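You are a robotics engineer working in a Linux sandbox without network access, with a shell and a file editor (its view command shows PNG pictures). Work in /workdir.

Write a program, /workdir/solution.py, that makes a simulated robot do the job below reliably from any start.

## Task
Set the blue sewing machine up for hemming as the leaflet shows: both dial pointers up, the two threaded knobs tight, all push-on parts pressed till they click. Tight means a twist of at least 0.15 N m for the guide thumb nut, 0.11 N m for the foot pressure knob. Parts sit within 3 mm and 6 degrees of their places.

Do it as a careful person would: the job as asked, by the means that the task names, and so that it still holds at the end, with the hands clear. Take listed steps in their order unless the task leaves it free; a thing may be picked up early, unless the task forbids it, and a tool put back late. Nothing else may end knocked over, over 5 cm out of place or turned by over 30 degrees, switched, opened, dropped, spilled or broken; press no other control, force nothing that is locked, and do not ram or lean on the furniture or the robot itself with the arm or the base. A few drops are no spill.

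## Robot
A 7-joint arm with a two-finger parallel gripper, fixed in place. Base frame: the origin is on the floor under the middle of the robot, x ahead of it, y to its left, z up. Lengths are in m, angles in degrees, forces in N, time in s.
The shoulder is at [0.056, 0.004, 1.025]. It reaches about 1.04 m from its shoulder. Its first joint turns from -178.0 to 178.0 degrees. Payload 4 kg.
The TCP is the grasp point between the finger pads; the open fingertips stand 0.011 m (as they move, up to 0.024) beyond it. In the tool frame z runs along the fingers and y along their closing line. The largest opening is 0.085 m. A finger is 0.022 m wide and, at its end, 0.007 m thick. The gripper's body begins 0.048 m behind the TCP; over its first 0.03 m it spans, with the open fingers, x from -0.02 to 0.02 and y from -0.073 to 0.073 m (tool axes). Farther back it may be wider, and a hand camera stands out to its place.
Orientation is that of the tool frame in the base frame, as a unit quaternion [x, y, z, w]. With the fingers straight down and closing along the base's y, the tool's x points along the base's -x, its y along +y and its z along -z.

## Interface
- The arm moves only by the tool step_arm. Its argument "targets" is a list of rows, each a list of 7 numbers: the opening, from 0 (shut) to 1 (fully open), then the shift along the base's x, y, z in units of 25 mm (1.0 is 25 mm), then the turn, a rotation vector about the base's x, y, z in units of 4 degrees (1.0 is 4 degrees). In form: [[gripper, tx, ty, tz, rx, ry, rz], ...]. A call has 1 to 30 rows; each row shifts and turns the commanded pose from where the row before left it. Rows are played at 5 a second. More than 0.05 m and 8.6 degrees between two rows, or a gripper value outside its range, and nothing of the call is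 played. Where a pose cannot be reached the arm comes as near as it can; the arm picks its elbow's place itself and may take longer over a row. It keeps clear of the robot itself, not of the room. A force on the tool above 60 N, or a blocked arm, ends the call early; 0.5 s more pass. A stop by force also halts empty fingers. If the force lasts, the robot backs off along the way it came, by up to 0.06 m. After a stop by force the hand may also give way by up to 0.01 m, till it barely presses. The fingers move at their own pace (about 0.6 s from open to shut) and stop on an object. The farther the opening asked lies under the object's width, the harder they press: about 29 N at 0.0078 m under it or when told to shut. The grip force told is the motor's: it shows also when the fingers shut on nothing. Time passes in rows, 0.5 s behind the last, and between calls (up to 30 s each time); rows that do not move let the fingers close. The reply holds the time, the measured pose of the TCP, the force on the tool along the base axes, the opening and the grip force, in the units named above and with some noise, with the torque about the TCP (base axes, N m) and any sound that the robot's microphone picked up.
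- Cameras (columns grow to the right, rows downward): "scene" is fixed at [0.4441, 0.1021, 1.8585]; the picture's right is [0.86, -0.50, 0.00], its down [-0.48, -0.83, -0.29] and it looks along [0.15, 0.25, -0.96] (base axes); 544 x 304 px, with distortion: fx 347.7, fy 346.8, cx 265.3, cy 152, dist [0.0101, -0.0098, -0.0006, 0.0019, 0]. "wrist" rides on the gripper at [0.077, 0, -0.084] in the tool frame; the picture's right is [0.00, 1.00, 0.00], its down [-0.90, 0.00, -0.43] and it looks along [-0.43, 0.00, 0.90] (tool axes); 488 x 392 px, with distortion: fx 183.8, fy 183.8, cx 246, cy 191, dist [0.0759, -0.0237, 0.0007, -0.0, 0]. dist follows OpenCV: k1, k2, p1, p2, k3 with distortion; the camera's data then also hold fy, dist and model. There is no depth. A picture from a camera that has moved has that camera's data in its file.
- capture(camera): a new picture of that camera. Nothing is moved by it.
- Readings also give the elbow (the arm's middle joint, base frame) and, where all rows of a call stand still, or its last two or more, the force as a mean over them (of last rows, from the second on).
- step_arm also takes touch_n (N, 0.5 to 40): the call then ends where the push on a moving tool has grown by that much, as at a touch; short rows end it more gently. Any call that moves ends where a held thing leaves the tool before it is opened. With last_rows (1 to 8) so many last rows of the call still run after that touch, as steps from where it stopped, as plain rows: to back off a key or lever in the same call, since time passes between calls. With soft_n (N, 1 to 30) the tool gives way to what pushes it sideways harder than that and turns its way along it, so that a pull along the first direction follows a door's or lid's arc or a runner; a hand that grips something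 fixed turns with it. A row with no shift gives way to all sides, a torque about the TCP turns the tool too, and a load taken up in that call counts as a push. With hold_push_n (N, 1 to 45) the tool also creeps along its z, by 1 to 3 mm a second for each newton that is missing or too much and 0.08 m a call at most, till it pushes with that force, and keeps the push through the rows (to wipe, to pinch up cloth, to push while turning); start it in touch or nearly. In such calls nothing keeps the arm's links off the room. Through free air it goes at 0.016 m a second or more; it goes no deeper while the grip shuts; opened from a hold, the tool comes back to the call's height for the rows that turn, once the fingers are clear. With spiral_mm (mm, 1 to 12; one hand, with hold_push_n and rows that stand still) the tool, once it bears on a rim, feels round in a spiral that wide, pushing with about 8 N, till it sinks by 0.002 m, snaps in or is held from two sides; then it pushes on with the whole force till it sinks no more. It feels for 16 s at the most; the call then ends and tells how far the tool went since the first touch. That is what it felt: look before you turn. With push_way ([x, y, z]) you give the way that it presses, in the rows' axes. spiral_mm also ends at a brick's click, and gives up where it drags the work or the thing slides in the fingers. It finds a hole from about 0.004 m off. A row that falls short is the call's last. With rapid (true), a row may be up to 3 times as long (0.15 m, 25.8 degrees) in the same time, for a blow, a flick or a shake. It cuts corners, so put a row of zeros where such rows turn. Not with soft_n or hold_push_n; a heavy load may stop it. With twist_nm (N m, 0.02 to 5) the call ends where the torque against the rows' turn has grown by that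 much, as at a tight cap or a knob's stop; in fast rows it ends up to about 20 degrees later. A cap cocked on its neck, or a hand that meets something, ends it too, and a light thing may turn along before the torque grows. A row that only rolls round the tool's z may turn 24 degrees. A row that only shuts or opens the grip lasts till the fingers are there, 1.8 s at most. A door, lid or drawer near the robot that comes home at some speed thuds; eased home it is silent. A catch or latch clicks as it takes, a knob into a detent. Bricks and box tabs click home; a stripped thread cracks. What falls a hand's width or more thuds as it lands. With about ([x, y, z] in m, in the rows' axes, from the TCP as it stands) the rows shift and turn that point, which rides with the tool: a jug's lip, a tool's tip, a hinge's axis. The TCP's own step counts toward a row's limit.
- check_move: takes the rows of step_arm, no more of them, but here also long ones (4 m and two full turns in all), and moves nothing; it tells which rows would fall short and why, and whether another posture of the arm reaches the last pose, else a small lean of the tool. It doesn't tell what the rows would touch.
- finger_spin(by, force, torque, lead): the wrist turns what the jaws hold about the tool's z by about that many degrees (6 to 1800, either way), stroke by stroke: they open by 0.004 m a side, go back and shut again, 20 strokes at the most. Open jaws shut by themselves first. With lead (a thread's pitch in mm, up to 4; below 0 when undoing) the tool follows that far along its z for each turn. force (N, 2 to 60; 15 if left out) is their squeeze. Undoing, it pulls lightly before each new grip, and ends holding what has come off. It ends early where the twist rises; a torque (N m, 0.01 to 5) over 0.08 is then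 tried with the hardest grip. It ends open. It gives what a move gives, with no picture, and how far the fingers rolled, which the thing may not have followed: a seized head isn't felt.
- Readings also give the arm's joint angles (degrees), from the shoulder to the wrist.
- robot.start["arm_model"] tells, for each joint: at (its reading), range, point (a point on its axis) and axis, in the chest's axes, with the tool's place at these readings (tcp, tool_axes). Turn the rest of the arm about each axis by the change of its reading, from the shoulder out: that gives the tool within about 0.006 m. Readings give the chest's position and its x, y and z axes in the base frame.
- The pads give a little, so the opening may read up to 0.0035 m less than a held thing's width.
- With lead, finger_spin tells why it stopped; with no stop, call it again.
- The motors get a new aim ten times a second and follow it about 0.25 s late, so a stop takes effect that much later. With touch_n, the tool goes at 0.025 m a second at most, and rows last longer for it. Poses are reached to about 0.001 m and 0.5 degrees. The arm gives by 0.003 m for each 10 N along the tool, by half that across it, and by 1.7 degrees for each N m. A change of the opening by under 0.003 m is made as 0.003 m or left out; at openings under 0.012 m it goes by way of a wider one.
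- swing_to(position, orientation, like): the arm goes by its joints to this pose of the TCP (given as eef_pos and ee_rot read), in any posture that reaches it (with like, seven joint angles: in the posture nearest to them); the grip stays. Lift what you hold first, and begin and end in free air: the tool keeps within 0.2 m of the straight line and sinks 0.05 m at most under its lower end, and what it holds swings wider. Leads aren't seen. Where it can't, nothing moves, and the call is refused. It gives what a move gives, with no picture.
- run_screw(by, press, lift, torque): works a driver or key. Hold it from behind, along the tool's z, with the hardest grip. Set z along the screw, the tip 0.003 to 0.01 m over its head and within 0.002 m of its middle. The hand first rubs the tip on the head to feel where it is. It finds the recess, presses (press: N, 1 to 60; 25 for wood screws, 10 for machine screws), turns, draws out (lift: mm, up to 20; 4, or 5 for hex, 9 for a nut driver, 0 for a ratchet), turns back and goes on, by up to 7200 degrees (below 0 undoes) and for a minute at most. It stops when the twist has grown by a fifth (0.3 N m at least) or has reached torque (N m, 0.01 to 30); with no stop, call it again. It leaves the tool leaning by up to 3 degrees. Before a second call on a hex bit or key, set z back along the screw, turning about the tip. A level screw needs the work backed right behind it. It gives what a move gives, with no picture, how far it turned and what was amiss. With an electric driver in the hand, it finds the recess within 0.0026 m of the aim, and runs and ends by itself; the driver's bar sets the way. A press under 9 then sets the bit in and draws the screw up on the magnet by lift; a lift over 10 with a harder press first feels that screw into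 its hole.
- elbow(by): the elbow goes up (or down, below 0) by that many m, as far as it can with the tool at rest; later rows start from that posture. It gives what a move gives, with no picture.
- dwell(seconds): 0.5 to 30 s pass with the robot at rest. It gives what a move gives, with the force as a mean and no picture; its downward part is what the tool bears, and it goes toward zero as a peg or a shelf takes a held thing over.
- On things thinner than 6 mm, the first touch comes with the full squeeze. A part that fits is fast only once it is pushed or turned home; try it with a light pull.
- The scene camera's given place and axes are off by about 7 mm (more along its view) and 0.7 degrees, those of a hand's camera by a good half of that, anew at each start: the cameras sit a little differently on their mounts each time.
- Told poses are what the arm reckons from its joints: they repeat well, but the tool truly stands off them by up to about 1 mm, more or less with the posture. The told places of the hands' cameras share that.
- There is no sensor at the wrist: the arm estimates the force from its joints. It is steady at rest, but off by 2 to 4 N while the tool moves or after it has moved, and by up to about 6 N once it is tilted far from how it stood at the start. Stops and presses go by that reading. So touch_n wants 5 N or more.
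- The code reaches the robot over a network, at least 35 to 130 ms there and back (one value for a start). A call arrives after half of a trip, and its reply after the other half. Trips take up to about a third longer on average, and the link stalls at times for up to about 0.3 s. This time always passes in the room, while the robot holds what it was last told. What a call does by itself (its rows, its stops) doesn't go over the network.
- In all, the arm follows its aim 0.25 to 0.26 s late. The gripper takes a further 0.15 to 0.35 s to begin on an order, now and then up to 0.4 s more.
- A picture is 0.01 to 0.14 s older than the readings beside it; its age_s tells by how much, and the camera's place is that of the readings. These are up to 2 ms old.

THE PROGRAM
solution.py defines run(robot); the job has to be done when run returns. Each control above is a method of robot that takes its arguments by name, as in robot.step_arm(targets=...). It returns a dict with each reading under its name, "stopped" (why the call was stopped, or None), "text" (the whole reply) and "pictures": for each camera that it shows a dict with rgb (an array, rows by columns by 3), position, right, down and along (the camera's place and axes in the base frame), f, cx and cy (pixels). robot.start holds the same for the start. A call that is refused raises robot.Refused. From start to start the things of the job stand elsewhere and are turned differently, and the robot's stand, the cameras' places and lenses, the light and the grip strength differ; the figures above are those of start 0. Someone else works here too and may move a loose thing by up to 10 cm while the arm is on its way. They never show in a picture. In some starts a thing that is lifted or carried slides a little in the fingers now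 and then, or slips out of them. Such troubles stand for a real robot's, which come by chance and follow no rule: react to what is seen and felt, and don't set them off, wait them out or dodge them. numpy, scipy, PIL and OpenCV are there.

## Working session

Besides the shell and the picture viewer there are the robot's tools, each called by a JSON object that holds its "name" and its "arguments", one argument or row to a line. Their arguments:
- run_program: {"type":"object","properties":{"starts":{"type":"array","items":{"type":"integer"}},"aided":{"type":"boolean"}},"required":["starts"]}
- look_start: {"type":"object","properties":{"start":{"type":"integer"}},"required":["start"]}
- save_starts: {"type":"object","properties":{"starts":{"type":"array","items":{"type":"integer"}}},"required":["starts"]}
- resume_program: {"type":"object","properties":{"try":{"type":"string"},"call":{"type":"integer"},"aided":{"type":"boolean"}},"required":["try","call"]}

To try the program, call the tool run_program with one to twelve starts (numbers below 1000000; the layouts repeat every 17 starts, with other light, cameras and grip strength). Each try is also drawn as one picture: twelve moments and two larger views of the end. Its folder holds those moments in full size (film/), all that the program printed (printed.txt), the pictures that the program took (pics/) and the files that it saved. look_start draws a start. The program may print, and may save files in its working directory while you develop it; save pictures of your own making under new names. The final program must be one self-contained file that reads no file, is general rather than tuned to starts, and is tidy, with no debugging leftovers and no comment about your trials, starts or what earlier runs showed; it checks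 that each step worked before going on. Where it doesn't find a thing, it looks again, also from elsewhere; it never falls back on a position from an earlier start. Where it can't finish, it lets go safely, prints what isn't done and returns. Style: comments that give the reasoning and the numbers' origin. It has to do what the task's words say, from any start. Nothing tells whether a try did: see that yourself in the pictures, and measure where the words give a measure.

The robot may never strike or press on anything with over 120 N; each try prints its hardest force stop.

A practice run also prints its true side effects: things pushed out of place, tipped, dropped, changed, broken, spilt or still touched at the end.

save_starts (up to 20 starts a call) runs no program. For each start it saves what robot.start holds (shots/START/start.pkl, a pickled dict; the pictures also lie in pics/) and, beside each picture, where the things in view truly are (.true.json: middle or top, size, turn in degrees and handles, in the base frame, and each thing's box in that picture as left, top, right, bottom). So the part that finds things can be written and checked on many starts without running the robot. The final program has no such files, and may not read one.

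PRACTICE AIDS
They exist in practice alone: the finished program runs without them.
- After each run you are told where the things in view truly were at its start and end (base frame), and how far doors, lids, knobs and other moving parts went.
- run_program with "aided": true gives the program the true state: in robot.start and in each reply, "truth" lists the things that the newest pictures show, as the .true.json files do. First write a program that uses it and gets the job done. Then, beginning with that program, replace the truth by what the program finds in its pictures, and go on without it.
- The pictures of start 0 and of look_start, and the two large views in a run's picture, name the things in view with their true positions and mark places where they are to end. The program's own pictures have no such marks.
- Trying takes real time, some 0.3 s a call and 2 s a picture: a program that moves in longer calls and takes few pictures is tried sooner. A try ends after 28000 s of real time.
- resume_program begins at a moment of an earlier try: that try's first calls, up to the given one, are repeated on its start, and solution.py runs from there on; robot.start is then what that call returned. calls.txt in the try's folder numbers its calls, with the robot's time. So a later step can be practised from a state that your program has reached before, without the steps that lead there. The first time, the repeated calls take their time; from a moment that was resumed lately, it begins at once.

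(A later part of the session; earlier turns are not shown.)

```bash
cd /workdir && cat src/d_vision.py src/e_parts.py src/f_sight.py
```

```text
# ------------------------------------------------------------------- vision
# An outline is an n x 4 x 3 array. For each of its points it holds the place, the
# direction of the edge, the outward direction, and the weights of red, green and
# blue by which the inside exceeds the outside (all zero where that is not known).

ANY, DARKER, LESS_BLUE, LESS_YELLOW = (0, 0, 0), (-0.6, -0.6, -0.6), (1, 0, -1), (-0.5, 0, 1)


def outline(points, along, out, contrast):
    return np.stack(np.broadcast_arrays(points, unit(along), unit(out), np.array(contrast, float)), 1)


def ring(radius, z, x=0.0, y=0.0, contrast=ANY):
    count = int(np.clip(radius / 0.0004, 10, 48))
    out = turn(Z, np.arange(count) * 360 / count)[:, :3, 0]
    return outline([x, y, z] + radius * out, np.cross(Z, out), out, contrast)


def line(a, b, out, contrast=ANY, step=0.004):
    a, b = np.array(a, float), np.array(b, float)
    count = max(3, int(np.linalg.norm(b - a) / step))
    return outline(a + (np.arange(count)[:, None] + 1) / (count + 1) * (b - a), b - a, out, contrast)


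def polygon(corners, z, contrast=ANY, step=0.004):
    """A level outline through corners that run anticlockwise."""
    corners = np.c_[corners, np.full(len(corners), z)]
    return np.vstack([line(a, b, np.cross(b - a, Z), contrast, step)
                      for a, b in zip(corners, np.roll(corners, -1, 0))])


def rectangle(x, y, z, contrast=ANY, step=0.004):
    return polygon([(x[0], y[0]), (x[1], y[0]), (x[1], y[1]), (x[0], y[1])], z, contrast, step)


def moved(pose, edges):
    edges = edges.copy()
    edges[:, :3] = edges[:, :3] @ pose[:3, :3].T
    edges[:, 0] += pose[:3, 3]
    return edges


def contour(solid, eye):
    """The outline of a solid as seen from `eye`: a box's edges, or a cylinder's rims and flanks."""
    x, y, z = solid.half
    if solid.rounding:
        eye = apply(inverse(solid.frame), eye)
        aside = np.degrees(np.arccos(x / max(x, np.hypot(*eye[:2]))))
        corners = x * turn(Z, heading(eye) + np.array([-aside, aside]))[:, :3, 0]
        edges = [ring(x, -z), ring(x, z)]
    else:
        corners = np.array([(-x, -y, 0), (x, -y, 0), (x, y, 0), (-x, y, 0)])
        edges = [polygon(corners[:, :2], height, step=0.003) for height in (-z, z)]
    if z > 0.003:
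        edges += [line(corner - z * Z, corner + z * Z, corner, step=0.002) for corner in corners]
    return moved(solid.frame, np.vstack(edges))


class View:
    """A picture with its camera. A wrist picture also knows the hand that is in it."""

    def __init__(self, picture, tcp=None, hand=(), mount=np.eye(4)):
        self.rgb = picture["rgb"].astype(np.float32)
        self.focal = np.array([picture["f"], picture.get("fy", picture["f"])])
        self.centre = np.array([picture["cx"], picture["cy"]])
        self.dist = np.array(picture.get("dist", np.zeros(5)))
        self.told = shift(picture["position"])
        axes = np.array([picture["right"], picture["down"], picture["along"]]).T
        self.told[:3, :3] = Rotation.from_matrix(axes).as_matrix()
        if tcp is not None:
            # Counting from the TCP's reading keeps seeing and moving in one frame.
            self.tool = self.told @ inverse(CAMERA)
            self.tool[:3, 3] = tcp
            self.told = self.tool @ CAMERA
        self.hand = [solid.placed(self.tool) for solid in hand]
        self.seat(mount)
        self.mask_hand()

    def seat(self, mount):
        """Correct the camera's told pose by how it truly sits on its mount."""
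        self.pose = self.told @ mount
        self.eye = self.pose[:3, 3]

    def mask_hand(self):
        self.free = self.uncovered(self.hand, 4)

    def uncovered(self, solids, margin):
        """A mask of the pixels on which none of the solids shows."""
        covered = np.zeros(self.rgb.shape[:2], np.uint8)
        for solid in solids:
            points = solid.points(max(0.008, solid.half.max() / 6))
            points = points[(points - self.eye) @ self.pose[:3, 2] > 0.02]
            if len(points):
                cv2.fillConvexPoly(covered, cv2.convexHull(self.project(points).astype(np.int32)), 1)
        free = 1 - cv2.dilate(covered, np.ones((2 * margin + 1,) * 2)).astype(np.float32)
        free[:3] = free[-3:] = free[:, :3] = free[:, -3:] = 0
        return free

    def project(self, points):
        """Pixels of base-frame points; those behind or far beside land outside."""
        local = (points - self.eye) @ self.pose[:3, :3]
        flat = local[..., :2] / np.maximum(local[..., 2:], 1e-3)
        r2 = np.minimum((flat ** 2).sum(-1, keepdims=True), 3.0)
        k1, k2, p1, p2, k3 = self.dist
        cross = 2 * flat[..., :1] * flat[..., 1:]
        bent = (flat * (1 + r2 * (k1 + r2 * (k2 + r2 * k3)))
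                + cross * [p1, p2] + (r2 + 2 * np.minimum(flat ** 2, 3.0)) * [p2, p1])
        return bent * self.focal + self.centre

    def sample(self, pixels, image=None, method=cv2.INTER_LINEAR):
        grid = np.clip(pixels, -99, 9999).reshape(len(pixels), -1, 2).astype(np.float32)
        values = cv2.remap(self.rgb if image is None else image, grid, None, method)
        return values.reshape(pixels.shape[:-1] + values.shape[2:])

    def sees(self, points, solids=()):
        """Which points are in the picture, and hidden neither by the hand nor by a solid."""
        seen = self.sample(self.project(points), self.free) > 0.99
        if seen.any() and len(solids):
            away = np.r_[0.002:0.02:0.003, 0.02:0.3:0.012][:, None, None]
            towards = self.eye - points[seen]
            rays = points[seen] + away * unit(towards)
            before = away[..., 0] < np.linalg.norm(towards, axis=-1)
            seen[seen] = ~((distance_to(solids, rays) < -0.0006) & before).any(0)
        return seen

    def trace(self, edges, reach):
        """Look across each outline point for the strongest edge within `reach` pixels.
        Gives its pixel, the normal there, and how clearly (0 to 1) it runs as it should."""
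        at = self.project(edges[:, 0])
        along = unit(self.project(edges[:, 0] + 1e-4 * edges[:, 1]) - at)
        normal = along[:, ::-1] * [1, -1]
        outward = self.project(edges[:, 0] + 1e-4 * edges[:, 2]) - at
        normal *= np.where((normal * outward).sum(1, keepdims=True) < 0, -1, 1)
        steps = np.arange(-reach - 1, reach + 1.01, 0.25)
        grid = (at[:, None, None] + steps[:, None, None] * normal[:, None, None]
                + np.array([[-0.8], [0], [0.8]]) * along[:, None, None])
        profile = self.sample(grid, method=cv2.INTER_CUBIC).mean(2)
        drop = (profile[:, :-6] - profile[:, 6:]) / (profile.mean(1, keepdims=True) + 12)
        strength = np.where(edges[:, 3].any(1)[:, None], np.einsum("nsc,nc->ns", drop, edges[:, 3]),
                            np.linalg.norm(drop, axis=2))
        peak = strength[:, 1:-1].argmax(1) + 1
        low, top, high = (strength[np.arange(len(at)), peak + k] for k in (-1, 0, 1))
        between = np.clip(0.5 * (low - high) / np.minimum(low - 2 * top + high, -1e-9), -1, 1)
        found = at + (steps[peak + 3] + 0.25 * between)[:, None] * normal
        ends = self.sample(found[:, None] + np.array([[-0.75], [0.75]]) * along[:, None])
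        lengthwise = np.linalg.norm((ends[:, 0] - ends[:, 1]) / (ends.mean(1) + 12), axis=1)
        clear = np.clip(1 - (2 * lengthwise ** 2 + 0.05 ** 2) / np.maximum(top, 0.01) ** 2, 0, 1)
        return found, normal, clear * (top >= np.maximum(low, high))


def fit_edges(scene, spread, reaches):
    """Find the unknowns for which the outlines of `scene(unknowns)`, pairs of view and
    outline, lie on the pictures' edges. `spread` is how far each may be from zero.
    Gives the unknowns and, for each pair, the share of points that lie on an edge."""
    values, probes = np.zeros(len(spread)), np.diag(spread) / 100
    for reach in reaches:
        traced = [view.trace(edges, reach) for view, edges in scene(values)]

        def gaps(values):
            return [((view.project(edges[:, 0]) - at) * normal).sum(1)
                    for (view, edges), (at, normal, _) in zip(scene(values), traced)]

        gap, clear = np.concatenate(gaps(values)), np.concatenate([trace[2] for trace in traced])
        slopes = np.array([np.concatenate(gaps(values + probe)) - gap for probe in probes]).T * 100
        change = np.zeros(len(spread))
        for _ in range(8):
            # Points that caught a wrong edge lose their weight; a pixel is good to about 0.5.
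            weight = 4 * clear / (1 + ((gap + slopes @ change) / max(0.4, reach / 4)) ** 2)
            change = -np.linalg.solve(slopes.T * weight @ slopes + np.eye(len(spread)),
                                      slopes.T * weight @ gap + values / spread)
        values = values + change * spread
    return values, np.array([np.mean(np.sqrt(trace[2]) * np.exp(-gap ** 4))
                             for gap, trace in zip(gaps(values), traced)])


def freedom(*spreads):
    """The moves for `align`: shifts along and turns (radians) about a thing's own axes."""
    return np.diag(spreads)[np.flatnonzero(spreads)]


def align(views, outline_from, pose, moves, solids=(), reaches=(2.5, 1.5)):
    """Lay a thing's outline, which may depend on where it is seen from, on the pictures. `moves`
    are the likely changes of its pose. Gives the pose and the share of the outline that fits."""
    shown = [(view, outline_from(apply(inverse(pose), view.eye))) for view in views]
    shown = [(view, edges[view.sees(moved(pose, edges)[:, 0], solids)]) for view, edges in shown]
    shown = [(view, seen) for view, seen in shown if len(seen) >= 6]
    if not shown:
        return pose, 0.0

    def scene(values):
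        return [(view, moved(pose @ nudge(values @ moves), seen)) for view, seen in shown]

    values, shares = fit_edges(scene, np.ones(len(moves)), reaches)
    return pose @ nudge(values @ moves), np.average(shares, weights=[len(seen) for _, seen in shown])


# ---------------------------------------------------------------- the parts
# A part's frame stands under its middle as it lies there, z up.

@dataclass
class Look:
    """What a part looks like."""
    edges: np.ndarray  # its outline
    top: float  # height of the face by which it is sought
    face: np.ndarray  # points of that face
    colour: tuple  # usual value and spread of each of the `shades` there
    hole: float = 0.0  # log of the brightness in its middle against that of the face
    turns: int = 0  # after how many degrees its outline repeats; 0 if it is round


# Redness, yellowness and lightness against the table, as medians over many pictures.
BLACK = ((-0.05, -0.05, -0.8), (0.12, 0.08, 0.55))
CREAM = ((-0.03, 0.02, 0.4), (0.08, 0.05, 0.45))
IVORY = ((-0.03, 0.12, 0.4), (0.08, 0.04, 0.45))
STEEL = ((-0.08, -0.04, 0.3), (0.08, 0.035, 0.55))
BRASS = ((0.15, 0.58, 0.1), (0.1, 0.17, 0.6))
AMBER = ((0.2, 0.9, 0.0), (0.12, 0.35, 0.5))
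RED = ((0.9, -0.62, -0.4), (0.22, 0.2, 0.4))
BLUE = ((-0.29, -0.32, -0.75), (0.12, 0.12, 0.45))
WOOD = ((0.12, 0.22, 0.25), (0.1, 0.1, 0.4))


def round_look(radius, top, colour, bore=0.0, hole=0.0, more=(), contrast=ANY, foot=False):
    """A round part with a flat top, perhaps with a bore. Where top and side are of one
    shade, the edge of its `foot` shows better than the near edge of its top."""
    rings = ([ring(radius, z, contrast=contrast) for z in (top, 0)[:1 + foot]]
             + [ring(bore, top)] * bool(bore) + list(more))
    return Look(np.vstack(rings), top, ring((radius + bore) / 2, top)[:, 0], colour, hole)


def dial_look(colour):
    pointer = polygon([(0.0035, -0.005), (0.02, 0), (0.0035, 0.005)], 0.018, DARKER, 0.0015)
    return replace(round_look(0.021, 0.018, colour, more=[pointer]), turns=360)


def flat_look(x, y, top, colour, more, turns, step=0.004):
    """A part with a rectangular top."""
    face = rectangle(np.add(x, (0.004, -0.004)), np.add(y, (0.004, -0.004)), top)[:, 0]
    return Look(np.vstack([rectangle(x, y, top, step=step), *more]), top, face, colour, np.nan, turns)


ALL_ROUND = tuple(range(-180, 180, 15))
LEANS = (0, -12, 12, -24, 24, -36, 36, -48)


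@dataclass(frozen=True)
class Hold:
    """Where the fingers take a part."""
    width: float  # between the pads
    low: float  # height of the lowest fingertip
    sides: tuple = ALL_ROUND  # azimuths from which the hand may come
    x: float = 0.0
    play: float = 0.006  # how far the pads may be set off along their width
    on_corner: bool = False  # a leaning hand has its lowest corner right on the axis

    def grasps(self, lean, aside):
        """The tool pose for each side. The more the hand leans, the nearer the pads'
        lowest corner comes to the part's axis, so that they keep a long contact."""
        pose, side = pointing_down(0.0, lean), np.sign(lean)
        offset = FINGER_HALF * np.cos(np.radians(lean)) * max(0, 1 - abs(lean) / 50) * (not self.on_corner)
        corner = apply(pose, [side * FINGER_HALF, 0, fingertip(self.width)])
        pose = shift([side * offset + aside, 0, self.low] - corner) @ pose
        return shift(self.x * X) @ turn(Z, np.array(self.sides, float)) @ pose


@dataclass(eq=False)
class Part:
    name: str
    shape: list  # solids
    look: Look
    seat: np.ndarray = None  # where it belongs, in the machine's frame
    entry: float = 0.0  # how far before its seat it meets its pin or socket
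    holds: tuple = ()  # the first serves to fit it, the others only to move it
    leans: tuple = LEANS  # of the hand, for fitting it
    rests: float = 0.0  # height of its foot over the table, where it lies
    drop: float = 0.0  # it is let go this much early: over a narrow well, or on top of its thread
    clicks: bool = False
    twist: float = 0.0  # N m, if it is screwed on

    @property
    def keyed(self):
        return self.look.turns > 0

    @property
    def height(self):
        return cloud(self.shape)[:, 2].max()

    @property
    def radius(self):
        return np.linalg.norm(cloud(self.shape)[:, :2], axis=1).max()

    def at(self, pose):
        return [solid.placed(pose) for solid in self.shape]

    def outline(self, eye):
        """All its edges as seen from a point of its frame: those of its solids, and its markings."""
        inside = distance_to(self.shape, self.look.edges[:, 0] + 0.0015 * self.look.edges[:, 2] - 0.0005 * Z) < 0
        return np.vstack([self.look.edges[inside]] + [contour(solid, eye) for solid in self.shape])


def disc(name, radius, height, look, seat, entry, low, **more):
    return Part(name, [cylinder(radius, (0, height))], look, seat, entry, (Hold(2 * radius, low),), **more)


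def on_top(hole, height):
    return shift([COVER_HOLES[hole], 0.0003, TOP + height])


def on_front(height):
    """A dial's seat: its face to the front and its pointer, the part's x, up."""
    return shift([DIAL_X, FRONT - 0.002, height]) @ turn(X, 90.0) @ turn(Z, 90.0)


CASE = disc("bobbin case", 0.016, 0.0145, round_look(0.016, 0.0145, BLACK, 0.0113, np.nan, foot=True),
            shift([*WELL, 0.036]), 0.015, 0.008, drop=0.0115)
BOBBIN = disc("wound bobbin", 0.0102, 0.012, round_look(0.0102, 0.012, IVORY, 0.0029, -0.6),
              shift([*WELL, 0.038]), 0.013, 0.005, drop=0.009)
LID = Part("bobbin cover",
           [box((-0.023, 0.023), (-0.027, 0.027), (0, 0.004)),
            box((-0.002, 0.002), (-0.012, 0.012), (0.004, 0.012))],
           flat_look((-0.023, 0.023), (-0.027, 0.027), 0.004, STEEL, [], 180, 0.003),
           shift([*WELL, WELL_RIM]), 0.004, (Hold(0.004, 0.0055, (-90, 90), play=0),), rests=0.012, clicks=True)
GUIDE = Part("hem guide",
             [box((-0.036, 0.039), (-0.011, 0.011), (0, 0.003)),
              box((-0.039, -0.036), (-0.028, 0.028), (0, 0.016))],
             flat_look((-0.036, 0.039), (-0.011, 0.011), 0.003, STEEL,
                       [ring(0.0035, 0.003, 0.0023), ring(0.003, 0.003, 0.0293),
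                        rectangle((-0.039, -0.036), (-0.028, 0.028), 0.016)], 360, 0.003),
             shift([STUD[0] - 0.0023, STUD[1], BED]), 0.016,
             (Hold(0.003, 0.005, (-90, 90), -0.0375, 0.012), Hold(0.056, 0.002, (0, 180), -0.0375, 0)))
NUT = disc("guide thumb nut", 0.0115, 0.011, round_look(0.0113, 0.011, BRASS, 0.0033, -0.6, foot=True),
           shift([*STUD, BED + 0.003]), 0.013, 0.003, leans=(24, 30, -24, -36), drop=0.006, twist=0.15)
LENGTH_DIAL = disc("length dial", 0.0215, 0.018, dial_look(RED), on_front(LOWER_SHAFT), 0.011, 0.004,
                   leans=(-24, -36, -48, -60), clicks=True)
STITCH_DIAL = replace(LENGTH_DIAL, name="stitch dial", look=dial_look(CREAM), seat=on_front(UPPER_SHAFT))
HANDWHEEL = disc("small handwheel", 0.0275, 0.022, round_look(0.027, 0.022, CREAM, 0.0115, -0.1),
                 shift([RIGHT + 0.0068, KNOB_STUD[1], UPPER_SHAFT]) @ turn(Y, 90.0), 0.0155, 0.004,
                 leans=(-36, -48, -56, -64), clicks=True)
COVER = Part("top cover", [box((-0.109, 0.109), (-0.028, 0.028), (0, 0.012))],
             flat_look((-0.109, 0.109), (-0.028, 0.028), 0.012, CREAM,
                       [ring(r, 0.012, x + 0.001, contrast=DARKER)
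                        for x, r in zip(COVER_HOLES, (0.0065, 0.0055) * 2)], 360, 0.006),
             shift([-0.001, 0, TOP]), 0.026,
             tuple(Hold(0.056, 0.003, (0, 180), x, 0) for x in (0.028, 0, -0.028)))
KNOB = disc("foot pressure knob", 0.0125, 0.018,
            round_look(0.012, 0.018, BLACK, contrast=DARKER, foot=True),
            shift([*KNOB_STUD, TOP]), 0.011, 0.006, drop=0.006, twist=0.11)
POST = Part("thread guide post",
            [cylinder(0.003, (0, 0.012)), cylinder(0.008, (0.012, 0.014)),
             cylinder(0.004, (0.014, 0.03)), cylinder(0.0075, (0.03, 0.037))],
            round_look(0.0075, 0.037, STEEL, more=[ring(0.008, 0.014)]),
            on_top(0, 0.002), 0.01, (Hold(0.015, 0.022),), rests=0.008, clicks=True)
TENSION = disc("tension wheel", 0.0115, 0.014, round_look(0.0113, 0.014, AMBER, foot=True),
               on_top(1, 0.013), 0.007, 0.004, clicks=True)
BARE_BOBBIN = disc("bare steel bobbin", 0.01, 0.012, round_look(0.0101, 0.012, STEEL, 0.0029, -0.6),
                   on_top(3, 0.013), 0.013, 0.002)
SPOOL_PIN = Part("spool pin",
                 [cylinder(0.003, (0, 0.012)), cylinder(0.009, (0.012, 0.014)),
                  cylinder(0.0033, (0.014, 0.075)), cylinder(0.002, (0.075, 0.087))],
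                 replace(round_look(0.009, 0.014, CREAM, contrast=LESS_YELLOW), hole=np.nan),
                 on_top(2, 0.002), 0.01, (Hold(0.0065, 0.016, play=0),), rests=0.008, clicks=True)
FELT = disc("spool felt", 0.016, 0.005, round_look(0.016, 0.005, RED, 0.0038, np.nan, foot=True),
            on_top(2, 0.015), 0.074, 0.0005, rests=0.012)
SPOOL = Part("hemming thread spool", [cylinder(0.016, (0, 0.056))],
             round_look(0.016, 0.056, IVORY, 0.0036, -0.6),
             on_top(2, 0.02), 0.069, (Hold(0.032, 0.03), Hold(0.032, 0.042)))
CAP = Part("spool cap", [cylinder(0.0167, (0, 0.004)), cylinder(0.0075, (0.004, 0.014))],
           replace(round_look(0.0165, 0.004, BLUE, more=[ring(0.0023, 0.014, contrast=DARKER)]), hole=np.nan),
           on_top(2, 0.076), 0.011, (Hold(0.015, 0.005),), clicks=True)

# In the order of the leaflet.
PARTS = (CASE, BOBBIN, LID, GUIDE, NUT, LENGTH_DIAL, STITCH_DIAL, HANDWHEEL, COVER, KNOB,
         POST, TENSION, BARE_BOBBIN, SPOOL_PIN, FELT, SPOOL, CAP)
# The parts that lie raised are on a wooden rack with two decks.
RACK = Part("rack", [box((-0.06, 0.06), (-0.06, 0.06), (0, 0.012)), box((-0.06, 0.06), (0.02, 0.06), (0, 0.019))],
            flat_look((-0.0585, 0.0585), (0.0205, 0.0595), 0.018, WOOD,
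                      [rectangle((-0.0585, 0.052), (-0.056, 0.0205), 0.012, step=0.006)], 360, 0.006))


# ------------------------------------------------------- finding the machine

MACHINE_EDGES = np.vstack([
    rectangle((-0.103, 0.103), (-0.022, 0.022), TOP, DARKER, 0.007),  # the black patch
    ring(0.0167, WELL_RIM, *WELL, LESS_BLUE),
    rectangle((-0.1725, -0.0973), (-0.0489, 0.0011), BED + 0.0006, LESS_BLUE),  # needle plate
])
# The far edge and the tip of each open finger's pad, in the tool frame.
FINGER_EDGES = np.vstack([
    edge for y, tip in ((-OPEN / 2, fingertip(OPEN)), (OPEN / 2, fingertip(OPEN)))
    for edge in (line((-FINGER_HALF, y, -0.022), (-FINGER_HALF, y, tip), -X, DARKER),
                 line((-FINGER_HALF, y, tip), (0.008, y, tip), Z, DARKER, 0.003))])


def level_grid(frame, x, y, step):
    """Points of a level rectangle in a frame, row by row along y."""
    grid = np.meshgrid(np.arange(*x, step), np.arange(*y, step), [0.0])
    return apply(frame, np.stack(grid, -1)[:, :, 0])


def spot_machine(view, centre, half, yaws):
    """Seek the machine's top, a black patch in a blue frame, within `half` of `centre`.
    Gives a score (0.6 to 1 for the machine, under 0.3 for anything else) and its pose."""
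    step = 0.004
    grid = level_grid(flat_pose(*centre, TABLE + TOP), *[(-half - 0.17, half + 0.17)] * 2, step)
    pixels = view.project(grid)
    rgb, free = view.sample(pixels), view.sample(pixels, view.free)
    log = np.log(rgb + 10)
    light = np.where(free > 0.5, log.mean(2), np.log(100)).astype(np.float32)
    # Blue paint has about as much blue as red and green; the warm room has far less.
    blue = (np.clip((log[..., 2] - log[..., 0] + 0.17) / 0.12, 0, 1) * (rgb.sum(2) > 120)
            * np.clip((log[..., 2] - log[..., 1] + 0.22) / 0.08, 0, 1) * free)
    best = (0.0, None)
    for yaw in yaws:
        x, y, _ = np.moveaxis(apply(turn(Z, -yaw), level_grid(np.eye(4), *[(-0.172, 0.174)] * 2, step)), 2, 0)
        patch = (abs(x) < 0.1) & (abs(y) < 0.019)
        frame = (x > -0.165) & (x < 0.11) & (abs(y) < 0.032) & ((abs(x) > 0.105) | (abs(y) > 0.024))
        patch, frame = (np.float32(mask / mask.sum()) for mask in (patch, frame))
        score = (np.clip(cv2.filter2D(light, -1, frame - patch), 0, 1.2)
                 * np.clip(cv2.filter2D(blue, -1, frame - patch / 2), 0, 1)
                 * (grid @ turn(Z, yaw)[:3, 1] > 0))  # it faces its user
        at = np.unravel_index(score.argmax(), score.shape)
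        if score[at] > best[0]:
            best = (score[at], flat_pose(*grid[at][:2], TABLE, yaw))
    return best


def calibrate(views, machine, mount, reaches):
    """Fit the machine's pose and the camera's seat to all views at once. The machine's
    edges fix the camera's turn; the open fingers fix its place against the hand.
    Gives both, and the share of the machine's outline that fits."""
    solids = [solid.placed(machine) for solid in MACHINE + FITTINGS]
    shown = [(view, MACHINE_EDGES[view.sees(moved(machine, MACHINE_EDGES)[:, 0], solids)]) for view in views]
    shown = [(view, edges) for view, edges in shown if len(edges) > 25]

    def poses(values):
        return machine @ nudge(np.r_[values[:2], 0, 0, 0, values[2]]), mount @ nudge(values[3:])

    def scene(values):
        pose, seat = poses(values)
        for view in views:
            view.seat(seat)
        return ([(view, moved(pose, edges)) for view, edges in shown]
                + [(view, moved(view.tool, FINGER_EDGES)) for view in views])

    values, shares = fit_edges(scene, np.array([0.01, 0.01, 0.03] + [0.004] * 3 + [0.006] * 3), reaches)
    scene(values)
    return *poses(values), shares[:len(shown)].mean() if shown else 0.0
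```

```bash
cd /workdir && cat src/f_tfinder.py src/g_plan.py src/h_lookout.py
```

```text
# --------------------------------------------------------- finding the parts

CONVINCING = 0.3
SHADES = np.array([[1, -1, 0], [-0.75, 1.75, -1], [1 / 3, 1 / 3, 1 / 3]])


def shades(rgb):
    """Redness, yellowness and lightness, which a change of light only shifts."""
    return np.log(rgb + 6) @ SHADES.T


def table_shades(views, machine):
    """The bare table round the machine is what the parts' colours are measured against."""
    spots = level_grid(machine, (-0.2, 0.25), (-0.27, 0.15), 0.02).reshape(-1, 3)
    solids = [solid.placed(machine) for solid in MACHINE]
    return np.median(np.vstack([shades(view.sample(view.project(spots)))[view.sees(spots, solids)]
                                for view in views]), 0)


@dataclass
class Sighting:
    part: Part
    pose: np.ndarray
    score: float  # up to 1; see CONVINCING


class Finder:
    """Seeks upright parts in a rectangle of the table, in one view or in many at once."""

    STEP = 0.0015

    def __init__(self, views, frame, x, y, solids, table):
        self.views, self.frame, self.solids, self.table = views, frame, solids, table
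        self.corner = np.array([x[0], y[0]])
        # Projecting every fourth point is enough; the others are interpolated.
        self.grid = level_grid(frame @ shift([1.5 * self.STEP, 1.5 * self.STEP, 0]), x, y, 4 * self.STEP)
        self.masks = [view.free * view.uncovered(solids, 1) for view in views]
        self.fields = {}

    def field(self, height):
        """The edges of all views, laid over each other on a level at this height. Only what
        truly is at that height adds up. Angles are doubled, so light and dark count alike."""
        if height not in self.fields:
            total, weights = 0, 0
            grid = self.grid + height * Z
            for view, mask in zip(self.views, self.masks):
                away = np.linalg.norm(view.eye - grid, axis=2)
                steep = np.clip(((view.eye[2] - grid[..., 2]) / away - 0.5) / 0.4, 0, 1)
                layers = np.dstack([view.project(grid), steep / away ** 2, away / view.focal[0] / self.STEP])
                layers = cv2.resize(layers.astype(np.float32), None, fx=4, fy=4)
                pixels, weight, coarseness = layers[..., :2], layers[..., 2], layers[..., 3]
                level = np.log(view.sample(pixels, cv2.GaussianBlur(view.rgb, (0, 0), 0.6)) + 12)
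                dx, dy = (cv2.Sobel(level, -1, *order, scale=1 / 8) for order in ((1, 0), (0, 1)))
                doubled = np.dstack([(dx * dx - dy * dy).sum(2), 2 * (dx * dy).sum(2)])
                faint = (0.05 / np.maximum(coarseness, 1)) ** 2
                weight = weight * (view.sample(pixels, mask) > 0.99)
                total += doubled * (weight / (np.linalg.norm(doubled, axis=2) + faint))[..., None]
                weights += weight
            self.fields[height] = total / np.maximum(weights, 0.5)[..., None]
        return self.fields[height]

    def candidates(self, part, foot, count):
        """The poses at which the edges best follow the outline of the part's top."""
        look = part.look
        field = self.field(round((foot + look.top) / 0.003) * 0.003)
        edges = look.edges[np.abs(look.edges[:, 0, 2] - look.top) < 0.007]
        half = int(part.radius / self.STEP) + 2
        best, best_yaw = np.full(field.shape[:2], -1.0), np.zeros(field.shape[:2])
        for yaw in np.arange(0, look.turns or 1, np.degrees(0.003 / part.radius)):
            turned = moved(turn(Z, yaw), edges)
            columns, rows = (np.round(turned[:, 0, :2] / self.STEP).astype(int) + half).T
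            twice = 2 * np.radians(heading(turned[:, 2]))
            kernel = np.zeros((2 * half + 1, 2 * half + 1, 2), np.float32)
            np.add.at(kernel, (rows, columns), np.c_[np.cos(twice), np.sin(twice)] / len(edges))
            fit = sum(cv2.filter2D(field[..., k], -1, kernel[..., k], borderType=cv2.BORDER_CONSTANT)
                      for k in (0, 1))
            best_yaw[fit > best], best = yaw, np.maximum(best, fit)
        rows, columns = np.nonzero((best == cv2.dilate(best, np.ones((9, 9)))) & (best > 0.15))
        return [self.frame @ flat_pose(*self.corner + self.STEP * np.array([columns[k], rows[k]]),
                                       foot, best_yaw[rows[k], columns[k]])
                for k in np.argsort(-best[rows, columns])[:count]]

    def search(self, part, foot, count=10):
        sightings = [judge(part, pose, self.views, self.solids, self.table)
                     for pose in self.candidates(part, foot, count)]
        return sorted(sightings, key=lambda sighting: -sighting.score)


def strangeness(part, pose, views, solids, table):
    """How unlike the part's colours those at this pose are, in squared spreads."""
    look, costs, holes = part.look, [], []
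    points = apply(pose, np.vstack([look.top * Z, look.face]))
    # The face may be in shadow or in a glare, where the picture's channels run into their limit.
    usual, spread = np.array(look.colour)
    gains = np.arange(-1.5, 2.01, 0.1)
    full = table + usual + gains[:, None] * Z
    expected = shades(np.clip(np.exp(full @ inverse(SHADES).T) - 6, 0, 253))
    left = np.linalg.norm(expected[:, :2], axis=1) / np.linalg.norm(full[:, :2], axis=1)
    tolerance = np.maximum(np.minimum(left, 1)[:, None] * spread * [1, 1, 0], [0.05, 0.03, 0.1])
    for view in views:
        seen, rgb = view.sees(points, solids), view.sample(view.project(points))
        if seen.mean() > 0.25:
            face = shades(np.median(rgb[1:][seen[1:]], 0))
            misses = (face - expected) / tolerance
            costs.append(min(30, ((misses ** 2).sum(1) + (gains / spread[2]) ** 2).min()))
            holes += [shades(rgb[0])[2] - face[2]] * int(seen[0])
    hole = np.nan_to_num(max(np.median(holes), -0.7) - look.hole) if holes else 0.0
    return np.mean(costs or 30) + (hole / 0.22) ** 2


def judge(part, pose, views, solids, table):
    """Lay an upright part's outline on the views, and score outline and colours together."""
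    views = [view for view in views if angle_between(view.eye - pose[:3, 3], pose[:3, 2]) < 58]
    views = sorted(views, key=lambda view: np.linalg.norm(view.eye - pose[:3, 3]))
    solids = [solid for solid in solids if solid.distance(pose[:3, 3]) < 0.25]
    views = [view for view in views if view.sees(apply(pose, part.look.face[::3]), solids).mean() > 0.25]
    if strangeness(part, pose, views, solids, table) > 25:
        return Sighting(part, pose, 0.0)
    pose, share = align(views[:4], lambda eye: part.look.edges, pose,
                        freedom(0.004, 0.004, 0, 0, 0, 0.1 * part.keyed), solids + part.at(pose))
    return Sighting(part, pose, share * np.exp(-strangeness(part, pose, views, solids, table) / 16))


def assign(sightings):
    """Give each part the sighting that suits all of them best: no two parts in one place."""
    parts = list(dict.fromkeys(sighting.part for sighting in sightings))
    spots, chosen = [], {}
    for sighting in sorted(sightings, key=lambda sighting: -sighting.score):
        near = [np.linalg.norm(sighting.pose[:2, 3] - spot) < 0.012 for spot in spots] + [True]
        if near.index(True) == len(spots):
            spots.append(sighting.pose[:2, 3])
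        chosen.setdefault((parts.index(sighting.part), near.index(True)), sighting)
    worth = np.zeros((len(parts), len(spots)))
    for pair, sighting in chosen.items():
        worth[pair] = np.log(max(sighting.score / CONVINCING, 1))
    return {chosen[pair].part: chosen[pair].pose
            for pair in zip(*linear_sum_assignment(worth, maximize=True)) if worth[pair] > 0}


# ------------------------------------------------------------ choosing grips

HOVER = 0.055  # from this far over a part the wrist camera sees it beyond the fingertips
STANDOFF = 0.025  # a held part waits this far before its pin or socket
PICK_PLAY, RELEASE_PLAY = 0.01, 0.005  # how much wider than the part the fingers open


@dataclass(eq=False)
class Style:
    """How the hand stands on a part: its pose for each side from which it may come."""
    width: float
    sides: tuple
    grasps: np.ndarray
    cost: float = 0.0


@dataclass
class Approach:
    """The hand coming in on a straight line."""
    cost: float
    tool: np.ndarray  # its pose at the end
    way: np.ndarray  # from there back to the beginning
    gap: float  # between the fingers
    posture: np.ndarray  # the joints at the beginning


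@dataclass
class Carry:
    """One way to take a part, with the approaches by which it can then be delivered."""
    width: float
    grasp: np.ndarray  # the tool in the frame of the part, once that is between the pads
    pick: Approach
    places: list  # the cheapest first

    @property
    def cost(self):
        return self.pick.cost + self.places[0].cost


def styles(holds, leans):
    return [Style(hold.width, hold.sides, hold.grasps(lean, aside), (lean / 56) ** 2 + 2 * bool(aside))
            for hold in holds for lean in leans
            for aside in (0.0, hold.play, -hold.play)[:3 if hold.play and abs(lean) <= 30 else 1]]


def spun(grasp, width, turns=0):
    """The style of a grip that is already given, turned about z in all ways that `turns` allows."""
    sides = np.arange(0.0, 360, turns or 15)
    return Style(width, tuple(sides), turn(Z, sides) @ grasp)


def approaches(motion, solids, frame, distance, play, choice, roll=0.0):
    """For each style and each side, the approach down the z of a part's frame, if there is one.
    Those that leave the hand little room cost more. With `roll`, one finger goes lower."""
    near = [solid for solid in solids[1:] if solid.distance(frame[:3, 3]) < 0.2 + distance]
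    found = {}
    for style in choice:
        gap = style.width + play
        tips, body = cloud(fingers(gap), 0.006), cloud(hand_body(gap))
        pads = shift((fingertip(gap) - 0.005) * Z)
        grasps = style.grasps @ pads @ turn(X, roll) @ inverse(pads)
        ways = np.stack([frame @ shift(share * distance * Z) @ grasps for share in (1, 0.5, 0)], 1)
        q, costs = motion.rate(solids, ways)
        for k in np.flatnonzero(np.isfinite(costs)):
            room = distance_to(near + solids[:1], apply(ways[k], body)).min() - 0.003
            if room >= 0:
                room = min(room, distance_to(near + solids[:bool(roll)], apply(ways[k], tips)).min() + 0.0005)
            if room >= 0:
                cost = costs[k] + style.cost + 3 * max(0, 1 - room / 0.012) ** 2 + bool(roll)
                found.setdefault(style, {})[k] = Approach(cost, ways[k, -1], distance * frame[:3, 2], gap, q[k])
    return found


def by_cost(things):
    return sorted(things, key=lambda thing: thing.cost)


def listed(options):
    """The approaches of all styles, the cheapest first."""
    return by_cost(approach for sides in options.values() for approach in sides.values())


def cheapest(options, count):
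    """Keep only the styles with the cheapest approaches."""
    return dict(sorted(options.items(), key=lambda pair: min(a.cost for a in pair[1].values()))[:count])


def carries(picks, places, turns):
    """Join the approaches at both ends, the cheapest first. A part may be taken from one side
    and delivered from another if that turns it by a multiple of `turns`, or if `turns` is 0."""
    found = []
    for style in (style for style in picks if style in places):
        joined = [Carry(style.width, style.grasps[a], pick,
                        by_cost(place for b, place in places[style].items()
                                if (style.sides[b] - style.sides[a]) % (turns or 1) == 0))
                  for a, pick in picks[style].items()]
        found += by_cost(carry for carry in joined if carry.places)[:3]
    return by_cost(found)


# -------------------------------------------------------------- looking round

# Places of the camera, in the machine's frame, from which the table is seen twice over.
SURVEY = ((-0.16, -0.2), (-0.38, -0.2), (-0.4, 0.0), (-0.3, 0.13), (-0.1, 0.12),
          (0.08, 0.12), (0.27, 0.12), (0.24, -0.04), (0.26, -0.22), (0.05, -0.21))
REGION = (-0.54, 0.38), (-0.34, 0.27)  # where parts are sought, in the machine's frame
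# Looks at the machine with the hand turned tell the camera's errors from the machine's pose.
CROSS_LOOKS = (((0.05, -0.1), 180), ((-0.12, -0.12), -60), ((-0.15, -0.06), 0))


def slab(height):
    """The table, and whatever may stand on it up to this height."""
    return box((-1.5, 1.5), (-1.5, 1.5), (0, TABLE + height))


class Lookout(Motion):
    """Knows where the machine and the parts are, and keeps that up to date."""

    def __init__(self, robot):
        super().__init__(robot)
        self.machine = None
        self.mount = np.eye(4)  # how the wrist camera truly sits
        self.table = None  # the shades of the bare table
        self.places = {}  # the pose of each part that is neither lost nor in the hand
        self.last_seen = {}  # where each lost part went missing
        self.fitted = []  # the parts that are on the machine

    def solids(self, but=None):
        """All that is in the way; the table comes first."""
        return ([slab(0.0)] + [solid.placed(self.machine) for solid in MACHINE + FITTINGS + FURNITURE]
                + [solid for part, pose in self.places.items() if part is not but for solid in part.at(pose)])

    def snap(self):
        self.call("dwell", seconds=0.5)  # lets the arm settle and gives a fresh reading
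        picture = self.robot.capture(camera="wrist")["pictures"]["wrist"]
        return View(picture, self.reading["eef_pos"], fingers(self.gap) + hand_body(self.gap), self.mount)

    def look_from(self, spot, lowest=0.27, azimuth=90):
        """Look down from over a spot in the machine's frame, as low and as steeply as the
        arm can. Gives a list with the view, or an empty one if there is no way."""
        solids = self.solids() + [slab(0.1)]  # no part is taller than that
        choices = np.array([(height, azimuth + twist, lean) for height in lowest + 0.04 * np.arange(6)
                            for twist in range(-60, 61, 20) for lean in range(-45, 16, 10)])
        height, twist, lean = choices.T
        tools = self.machine @ pointing_down(twist, lean)
        eyes = apply(self.machine, np.c_[np.tile(spot, (len(tools), 1)), height])
        tools[:, :3, 3] = eyes - tools[:, :3, :3] @ CAMERA[:3, 3]
        q, cost = self.rate(solids, tools[:, None])
        cost += 15 * height + ((lean + 12) / 20) ** 2 + ((twist - azimuth) / 45) ** 2
        points = cloud(fingers(OPEN) + hand_body(OPEN), 0.016)
        cost[distance_to(solids, apply(tools, points)).min(1) < 0.03] = np.inf
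        for best in np.argsort(cost)[:3]:
            if np.isfinite(cost[best]) and self.travel(solids, tools[best], q[best]):
                self.grip(OPEN)
                return [self.snap()]
        return []

    def sightings(self):
        """Rough poses of the machine from the scene camera, the arm stepping aside in turn."""
        bearing = heading(self.tool[:3, 3] - self.arm.shoulder)
        for aside in (None, -60, 60, 0):
            if aside is not None:
                posture = high_posture(np.clip(bearing + aside, -100, 100), self.joints[6])
                self.travel([slab(0.28)], self.arm.forward(posture[None])[0][0], posture)
            view = View(self.robot.capture(camera="scene")["pictures"]["scene"])
            score, pose = spot_machine(view, (0.3, 0), 0.7, range(0, 360, 4))
            if score > (0.6 if aside is None else 0.4):
                yield pose

    def find_machine(self):
        """Find the machine and confirm it from close by. Gives that view."""
        self.grip(OPEN)
        for self.machine in self.sightings():
            for view in self.look_from((-0.03, -0.08), lowest=0.39):
                yaw = heading(self.machine[:3, 0])
                score, pose = spot_machine(view, self.machine[:2, 3], 0.06, yaw + np.arange(-9, 9.1, 1.5))
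                if score > 0.35:
                    pose, mount, share = calibrate([view], pose, np.eye(4), (12, 8, 4, 2))
                    if share > 0.5:
                        self.machine, self.mount = pose, mount
                        return view
        raise Trouble("the sewing machine was not found")

    def survey(self):
        """Look the whole table over, and calibrate the camera with all these views."""
        views = [self.find_machine()]
        for spot in SURVEY:
            views += self.look_from(spot)
        for spot, azimuth in CROSS_LOOKS:
            views += self.look_from(spot, azimuth=azimuth)
        self.machine, self.mount, _ = calibrate(views, self.machine, self.mount, (6, 3, 1.5, 1.5))
        for view in views:
            view.mask_hand()
        self.table = table_shades(views, self.machine)
        self.take_stock(views, self.machine, *REGION, PARTS + (RACK,))

    def screens(self):
        """What may hide a loose part from the camera."""
        return ([solid.placed(self.machine) for solid in MACHINE]
                + [solid for part in self.fitted for solid in part.at(self.places[part])])

    def take_stock(self, views, frame, x, y, sought):
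        """Seek these parts in a rectangle of the table, where no other part is known to lie."""
        finder = Finder(views, frame, x, y, self.screens(), self.table)
        taken = [pose[:2, 3] for part, pose in self.places.items() if part not in (*sought, RACK)]
        self.places.update(assign([
            sighting for part in sought for foot in {part.rests, 0.0} for sighting in finder.search(part, foot)
            if all(np.linalg.norm(sighting.pose[:2, 3] - spot) > 0.012 for spot in taken)]))

    def lose(self, part, where):
        self.places.pop(part, None)
        self.last_seen[part] = where
        if part in self.fitted:
            self.fitted.remove(part)

    def search(self, part):
        """Seek a lost part from three sides round where it went missing, and then all over the table."""
        spot = apply(inverse(self.machine), self.last_seen.get(part, self.machine[:3, 3]))[:2]
        views = [view for offset in ((0, -0.06), (-0.07, 0.05), (0.07, 0.05))
                 for view in self.look_from(np.clip(spot + offset, (-0.42, -0.24), (0.28, 0.13)))]
        self.take_stock(views, self.machine @ flat_pose(*spot, 0), (-0.15, 0.15), (-0.15, 0.15), [part])
        if part not in self.places:
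            views += [view for spot in SURVEY for view in self.look_from(spot)]
            self.take_stock(views, self.machine, *REGION, [part])
        if part not in self.places:
            raise Trouble("it was not found")

    def spot_again(self, part, view):
        """The pose of a loose part as this view shows it, or None if it is not where it was.
        Where the view cannot tell, the known pose stands."""
        pose, screens = self.places[part], self.screens()
        if (angle_between(view.eye - pose[:3, 3], Z) > 55
                or view.sees(apply(pose, part.look.face), screens).mean() < 0.4):
            return pose
        best = judge(part, pose, [view], screens, self.table)
        if best.score < 2 * CONVINCING:
            span = (-part.radius - 0.02, part.radius + 0.02)
            finder = Finder([view], flat_pose(*pose[:2, 3], TABLE), span, span, screens, self.table)
            others = [sighting for sighting in finder.search(part, pose[2, 3] - TABLE)
                      if np.linalg.norm(sighting.pose[:3, 3] - pose[:3, 3]) < 0.012
                      and sighting.score > best.score + 0.1]
            best = others[0] if others else best
        if best.score < 0.6 * CONVINCING:
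            return None
        return best.pose if part.keyed else flat_pose(*best.pose[:3, 3], heading(pose[:3, 0]))
```

```bash
cd /workdir && cat src/i_handler.py
```

```text
# ---------------------------------------------------------- handling the parts

# Fingertip corners in two of the top cover's holes can draw it over the table.
IN_HOLES = Hold(0.061, 0.009, (-90, 90), -0.01, 0, on_corner=True)


def measure_in_hand(part, grasp, view):
    """The tool's pose in the frame of a held part, from a picture of it. The pads leave it free
    to slide and to tip between them, and a knurled dial turns a little as they close."""
    pose = view.tool @ inverse(grasp)
    closing, middle = grasp[:3, 1], apply(grasp, [0, 0, 0.012])
    across = np.cross(closing, unit(apply(inverse(pose), view.eye) - middle))
    across *= -np.sign(across[2])
    turning = [np.r_[0.0005 * closing, 0, 0, 0]] + [np.r_[0, 0, 0, 0.06 * Z]] * (part in (LENGTH_DIAL, STITCH_DIAL))
    tipping = 0.04 * np.r_[np.cross(middle, closing), closing]

    def fit(guess, way, more=()):
        moves = np.array([np.r_[0.002 * way, 0, 0, 0], *turning, *more])
        return align([view], part.outline, guess, moves, part.at(guess), (2.5, 1.5, 1.5))

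    def seen_shift(found):
        return (inverse(pose) @ found)[:3, 3] @ across

    # One camera sees only the shift across its line of sight; of two like fits the nearer wins.
    best, share = max((fit(pose @ shift(offset * across), across) for offset in np.arange(-2, 3.1) * 0.002),
                      key=lambda fit: fit[1] - 25 * abs(seen_shift(fit[0])))
    way = across
    if seen_shift(best) > 0.0013 and across[2] < -0.4:
        # More than the error of the grip: it has slid down, the way that it hung.
        way = Z / across[2]
        best, share = fit(best @ shift((seen_shift(best) - 0.0004) * (way - across)), way)
    tipped, tipped_share = fit(best, way, [tipping])
    if tipped_share > share + 0.12 and angle_between(tipped[:3, 2], best[:3, 2]) > 4:
        best, share = tipped, tipped_share
    return inverse(best) @ view.tool if share > 0.3 else grasp


class Handler(Lookout):
    """Picks parts up, and moves them to where they can be gripped as their seats need it."""

    def __init__(self, robot):
        super().__init__(robot)
        self.held = None  # the part in the fingers
        self.carry = None  # how it is held, and where it can go
        self.origin = None  # its pose before it was taken
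        self.way_out = np.zeros(3)  # the shift that takes the hand out of a narrow place
        self.setbacks = 0  # with the present part
        self.chance = np.random.default_rng(0)

    def call(self, control, **arguments):
        """Any reply may show that the held part is gone."""
        stopped = super().call(control, **arguments)
        if self.held and ("left the tool" in self.reading["text"] or not self.holding()):
            self.lose(self.held, self.tool[:3, 3])
            self.held, self.load = None, []
            self.grip(self.carry.width + RELEASE_PLAY)
            raise Trouble("it slipped out of the fingers")
        return stopped

    def holding(self):
        """The pads give a little, so the gap may read up to 3.5 mm under the part's width."""
        return -min(0.004, 0.7 * self.carry.width) < self.gap - self.carry.width < 0.003

    def varied(self, options):
        """The cheapest options first; after setbacks, dearer ones get their turn as well."""
        return sorted(options, key=lambda option: option.cost + self.setbacks * self.chance.random())

    def go_before(self, options):
        """Travel to the beginning of the first of these approaches that the arm can get to."""
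        for approach in options[:5]:
            if not self.held:
                self.grip(min(approach.gap, self.opening))
            if self.travel(self.solids(), shift(approach.way) @ approach.tool, approach.posture):
                if not self.held:
                    self.grip(approach.gap)
                return approach
        raise Trouble("there is no free way for the arm")

    def come_in(self, target, way, touch=8, early=0.012, beyond=0.0):
        """Go to a tool pose against `way`, the last of it by touch. Gives how much is left."""
        axis, self.way_out = unit(way), way
        self.reach(shift(early * axis) @ target)
        self.straight(shift(-beyond * axis) @ target, 0.004, touch_n=touch)
        return (self.tool[:3, 3] - target[:3, 3]) @ axis

    def back_out(self):
        way, self.way_out = self.way_out, np.zeros(3)
        if way.any():
            self.straight(shift(way) @ self.tool)

    def bear(self, axis, force, rows=5, **options):
        """Press against an axis with this force."""
        return self.rest(rows, hold_push_n=force, push_way=(-axis).tolist(), **options)

    def confirm(self, part):
        """Look at a part from over it. If it still lies as planned, gives the small change
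        from its planned to its exact pose."""
        planned, pose = self.places[part], self.spot_again(part, self.snap())
        if pose is None:
            self.lose(part, planned[:3, 3])
            raise Trouble("it was not where it had been seen")
        self.places[part] = pose
        if np.abs(apply(pose, cloud(part.shape)) - apply(planned, cloud(part.shape))).max() > 0.005:
            raise Trouble("it has shifted")
        return pose @ inverse(planned)

    def pick(self, part, options):
        """Take a part by the best of these carries that the arm can get to."""
        options = self.varied(options)
        approach = self.go_before([carry.pick for carry in options])
        carry = next(carry for carry in options if carry.pick is approach)
        tool = self.confirm(part) @ approach.tool
        if self.come_in(tool, approach.way) > 0.003:
            self.lose(part, tool[:3, 3])
            raise Trouble("the fingers met something above it")
        self.grip(0.0)
        # The pads centre the part between them; along them it stays where the hand came to rest.
        off = (inverse(tool) @ self.tool)[:3, 3] * [1, 0, 1]
        self.held, self.carry = part, replace(carry, grasp=carry.grasp @ shift(off))
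        self.load = part.at(inverse(self.carry.grasp))
        self.origin = self.places.pop(part)
        self.back_out()
        self.carry.places = [replace(place, tool=place.tool @ shift(off)) for place in carry.places]

    def bring(self, places):
        """Take the held part to the beginning of one of these approaches, and measure how it sits
        in the fingers. Gives the pose at which it will end, and the way out from there."""
        approach, grasp = self.go_before(places), self.carry.grasp
        measured = measure_in_hand(self.held, grasp, self.snap())
        self.carry.places = [replace(place, tool=place.tool @ inverse(grasp) @ measured) for place in places]
        self.carry.grasp, self.load = measured, self.held.at(inverse(measured))
        return approach.tool @ inverse(grasp), approach.way

    def let_go(self, pose):
        """Open the fingers on the held part, which stays at this pose, and draw back."""
        self.places[self.held] = pose
        self.held, self.load = None, []
        self.grip(self.carry.width + RELEASE_PLAY)
        self.back_out()

    def put_down(self, places):
        target, way = self.bring(places)
        left = self.come_in(target @ self.carry.grasp, way, 6, beyond=0.001)
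        if left > 0.005 and self.held in (POST, SPOOL_PIN):
            self.bear(Z, 8, 10, spiral_mm=4)  # its peg has missed the hole in the rack
        elif left > 0.008:
            raise Trouble("something lies where it was to be put down")
        self.let_go(target)

    def put_back(self):
        self.put_down([replace(self.carry.pick, tool=self.origin @ self.carry.grasp)])

    def move(self, part, options):
        self.pick(part, options)
        self.put_down(self.carry.places)

    def seatings(self, part, choice=None):
        """The approaches by which a part can be brought to its seat."""
        end = self.machine @ part.seat @ shift(part.drop * Z)
        return approaches(self, self.solids(but=part), end, part.entry + STANDOFF - part.drop,
                          RELEASE_PLAY, choice or styles(part.holds[:1], part.leans))

    def fittings(self, part, pose, seatings):
        """The carries that take a part from this pose straight to its seat."""
        picks = approaches(self, self.solids(but=part), pose, HOVER, PICK_PLAY, seatings)
        return carries(picks, seatings, part.look.turns)

    def any_picks(self, part):
        """Ways to take a part just to move it: the usual ones first, then a much finer choice."""
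        solids, pose = self.solids(but=part), self.places[part]
        picks = approaches(self, solids, pose, HOVER, PICK_PLAY, styles(part.holds, LEANS))
        fine = [replace(hold, sides=tuple(range(-180, 180, 6)), play=0.007)
                for hold in part.holds[-1:] if hold.sides == ALL_ROUND]
        for roll in (0.0, 12.0, -12.0):
            if not picks:
                picks = approaches(self, solids, pose, 0.03, PICK_PLAY - 0.002,
                                   styles(fine, range(-66, 43, 6)), roll)
        return cheapest(picks, 6)

    def free_spots(self, part):
        """Places on the table for a part, the most open and the best within reach first."""
        spots = level_grid(self.machine, (-0.42, 0.27), (-0.235, 0.1), 0.025).reshape(-1, 3)
        room = distance_to(self.solids(but=part)[1:], spots + 0.005 * Z) - part.radius
        stretch = np.linalg.norm((spots - self.arm.shoulder)[:, :2], axis=1)
        order = np.argsort(((stretch - 0.52) / 0.15) ** 2 - np.minimum(room, 0.07) / 0.02)
        chosen = []
        for spot in spots[order][room[order] > 0.02]:
            if all(np.linalg.norm(spot - other) > 0.06 for other in chosen):
                chosen.append(spot)
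        return chosen[:10]

    def moves_aside(self, part, picks, seatings=None):
        """The carries to a free spot; with `seatings`, to one from which the part can be fitted."""
        solids, best = self.solids(but=part), (np.inf, [])
        for spot in self.free_spots(part):
            for yaw in range(0, part.look.turns or 1, 30):
                target = flat_pose(*spot, yaw)
                onward = [0.0] if seatings is None else [c.cost for c in self.fittings(part, target, seatings)]
                if onward:
                    places = approaches(self, solids, target, 0.04, RELEASE_PLAY, picks)
                    found = carries(picks, places, part.look.turns)
                    if found and found[0].places[0].cost + onward[0] < best[0]:
                        best = found[0].places[0].cost + onward[0], found
            if best[0] < 6:
                break
        return best[1]

    def cover_drags(self, seatings):
        """Ways to draw the top cover to where it can be gripped, the shortest first."""
        solids, pose = self.solids(but=COVER), self.places[COVER]
        choice = [Style(IN_HOLES.width, IN_HOLES.sides, IN_HOLES.grasps(lean, 0.002 * np.sign(lean)))
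                  for lean in (-24, 24, -18, -35, 35)]
        starts = approaches(self, solids, pose, 0.04, 0.0, choice)
        for length in (0.015, 0.025, 0.035, 0.05, 0.07):
            for angle in (90, -90, 60, -60, 120, -120):
                way = length * (pose @ turn(Z, float(angle)))[:3, 0]
                swept = np.array([apply(shift(share * way) @ pose, cloud(COVER.shape)) for share in (0.5, 1)])
                if distance_to(solids[1:], swept).min() > 0.006:
                    ends = approaches(self, solids, shift(way) @ pose, 0.04, 0.0, starts)
                    # The fingers have to lean the way they pull, or they would ride up out of the holes.
                    found = [carry for carry in carries(starts, ends, 360) if carry.pick.tool[:3, 2] @ way < 0]
                    end = shift(way - 0.003 * unit(way)) @ pose
                    if found and any(carry.cost < 5 for carry in self.fittings(COVER, end, seatings)):
                        yield found[0].pick, way

    def drag_cover(self, approach, way):
        self.go_before([approach])
        tool = self.confirm(COVER) @ approach.tool
        if self.come_in(tool, approach.way, 5) > 0.002:
            raise Trouble("the fingers missed its holes")
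        self.straight(shift(way) @ self.tool, 0.005, touch_n=15)
        self.places[COVER] = shift((self.tool - tool)[:3, 3] * [1, 1, 0]) @ self.places[COVER]
        self.back_out()

    def make_way(self, part, seatings):
        """Get a part into a place where it can be taken for fitting: move it, or else its neighbour."""
        if part not in (POST, SPOOL_PIN):  # these two do not stand without their rack
            found = self.moves_aside(part, self.any_picks(part), cheapest(seatings, 4))
            if found:
                return self.move(part, found)
        for drag in self.cover_drags(seatings) if part is COVER else ():
            return self.drag_cover(*drag)
        points = apply(self.places[part], cloud(part.shape))
        gaps = {other: distance_to(other.at(pose), points).min() for other, pose in self.places.items()
                if other not in (part, RACK, POST, SPOOL_PIN, *self.fitted)}
        for other in sorted((other for other in gaps if gaps[other] < 0.08), key=gaps.get):
            found = self.moves_aside(other, self.any_picks(other))
            if found:
                return self.move(other, found)
        raise Trouble("the hand cannot get at it")

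    def fetch(self, part):
        """Take a part so that it can be fitted."""
        for _ in range(4):
            seatings = self.seatings(part)
            if not seatings:
                raise Trouble("the hand cannot get to its seat")
            found = self.fittings(part, self.places[part], seatings)
            if found:
                return self.pick(part, found)
            self.make_way(part, seatings)
        raise Trouble("the hand cannot get at it")
```

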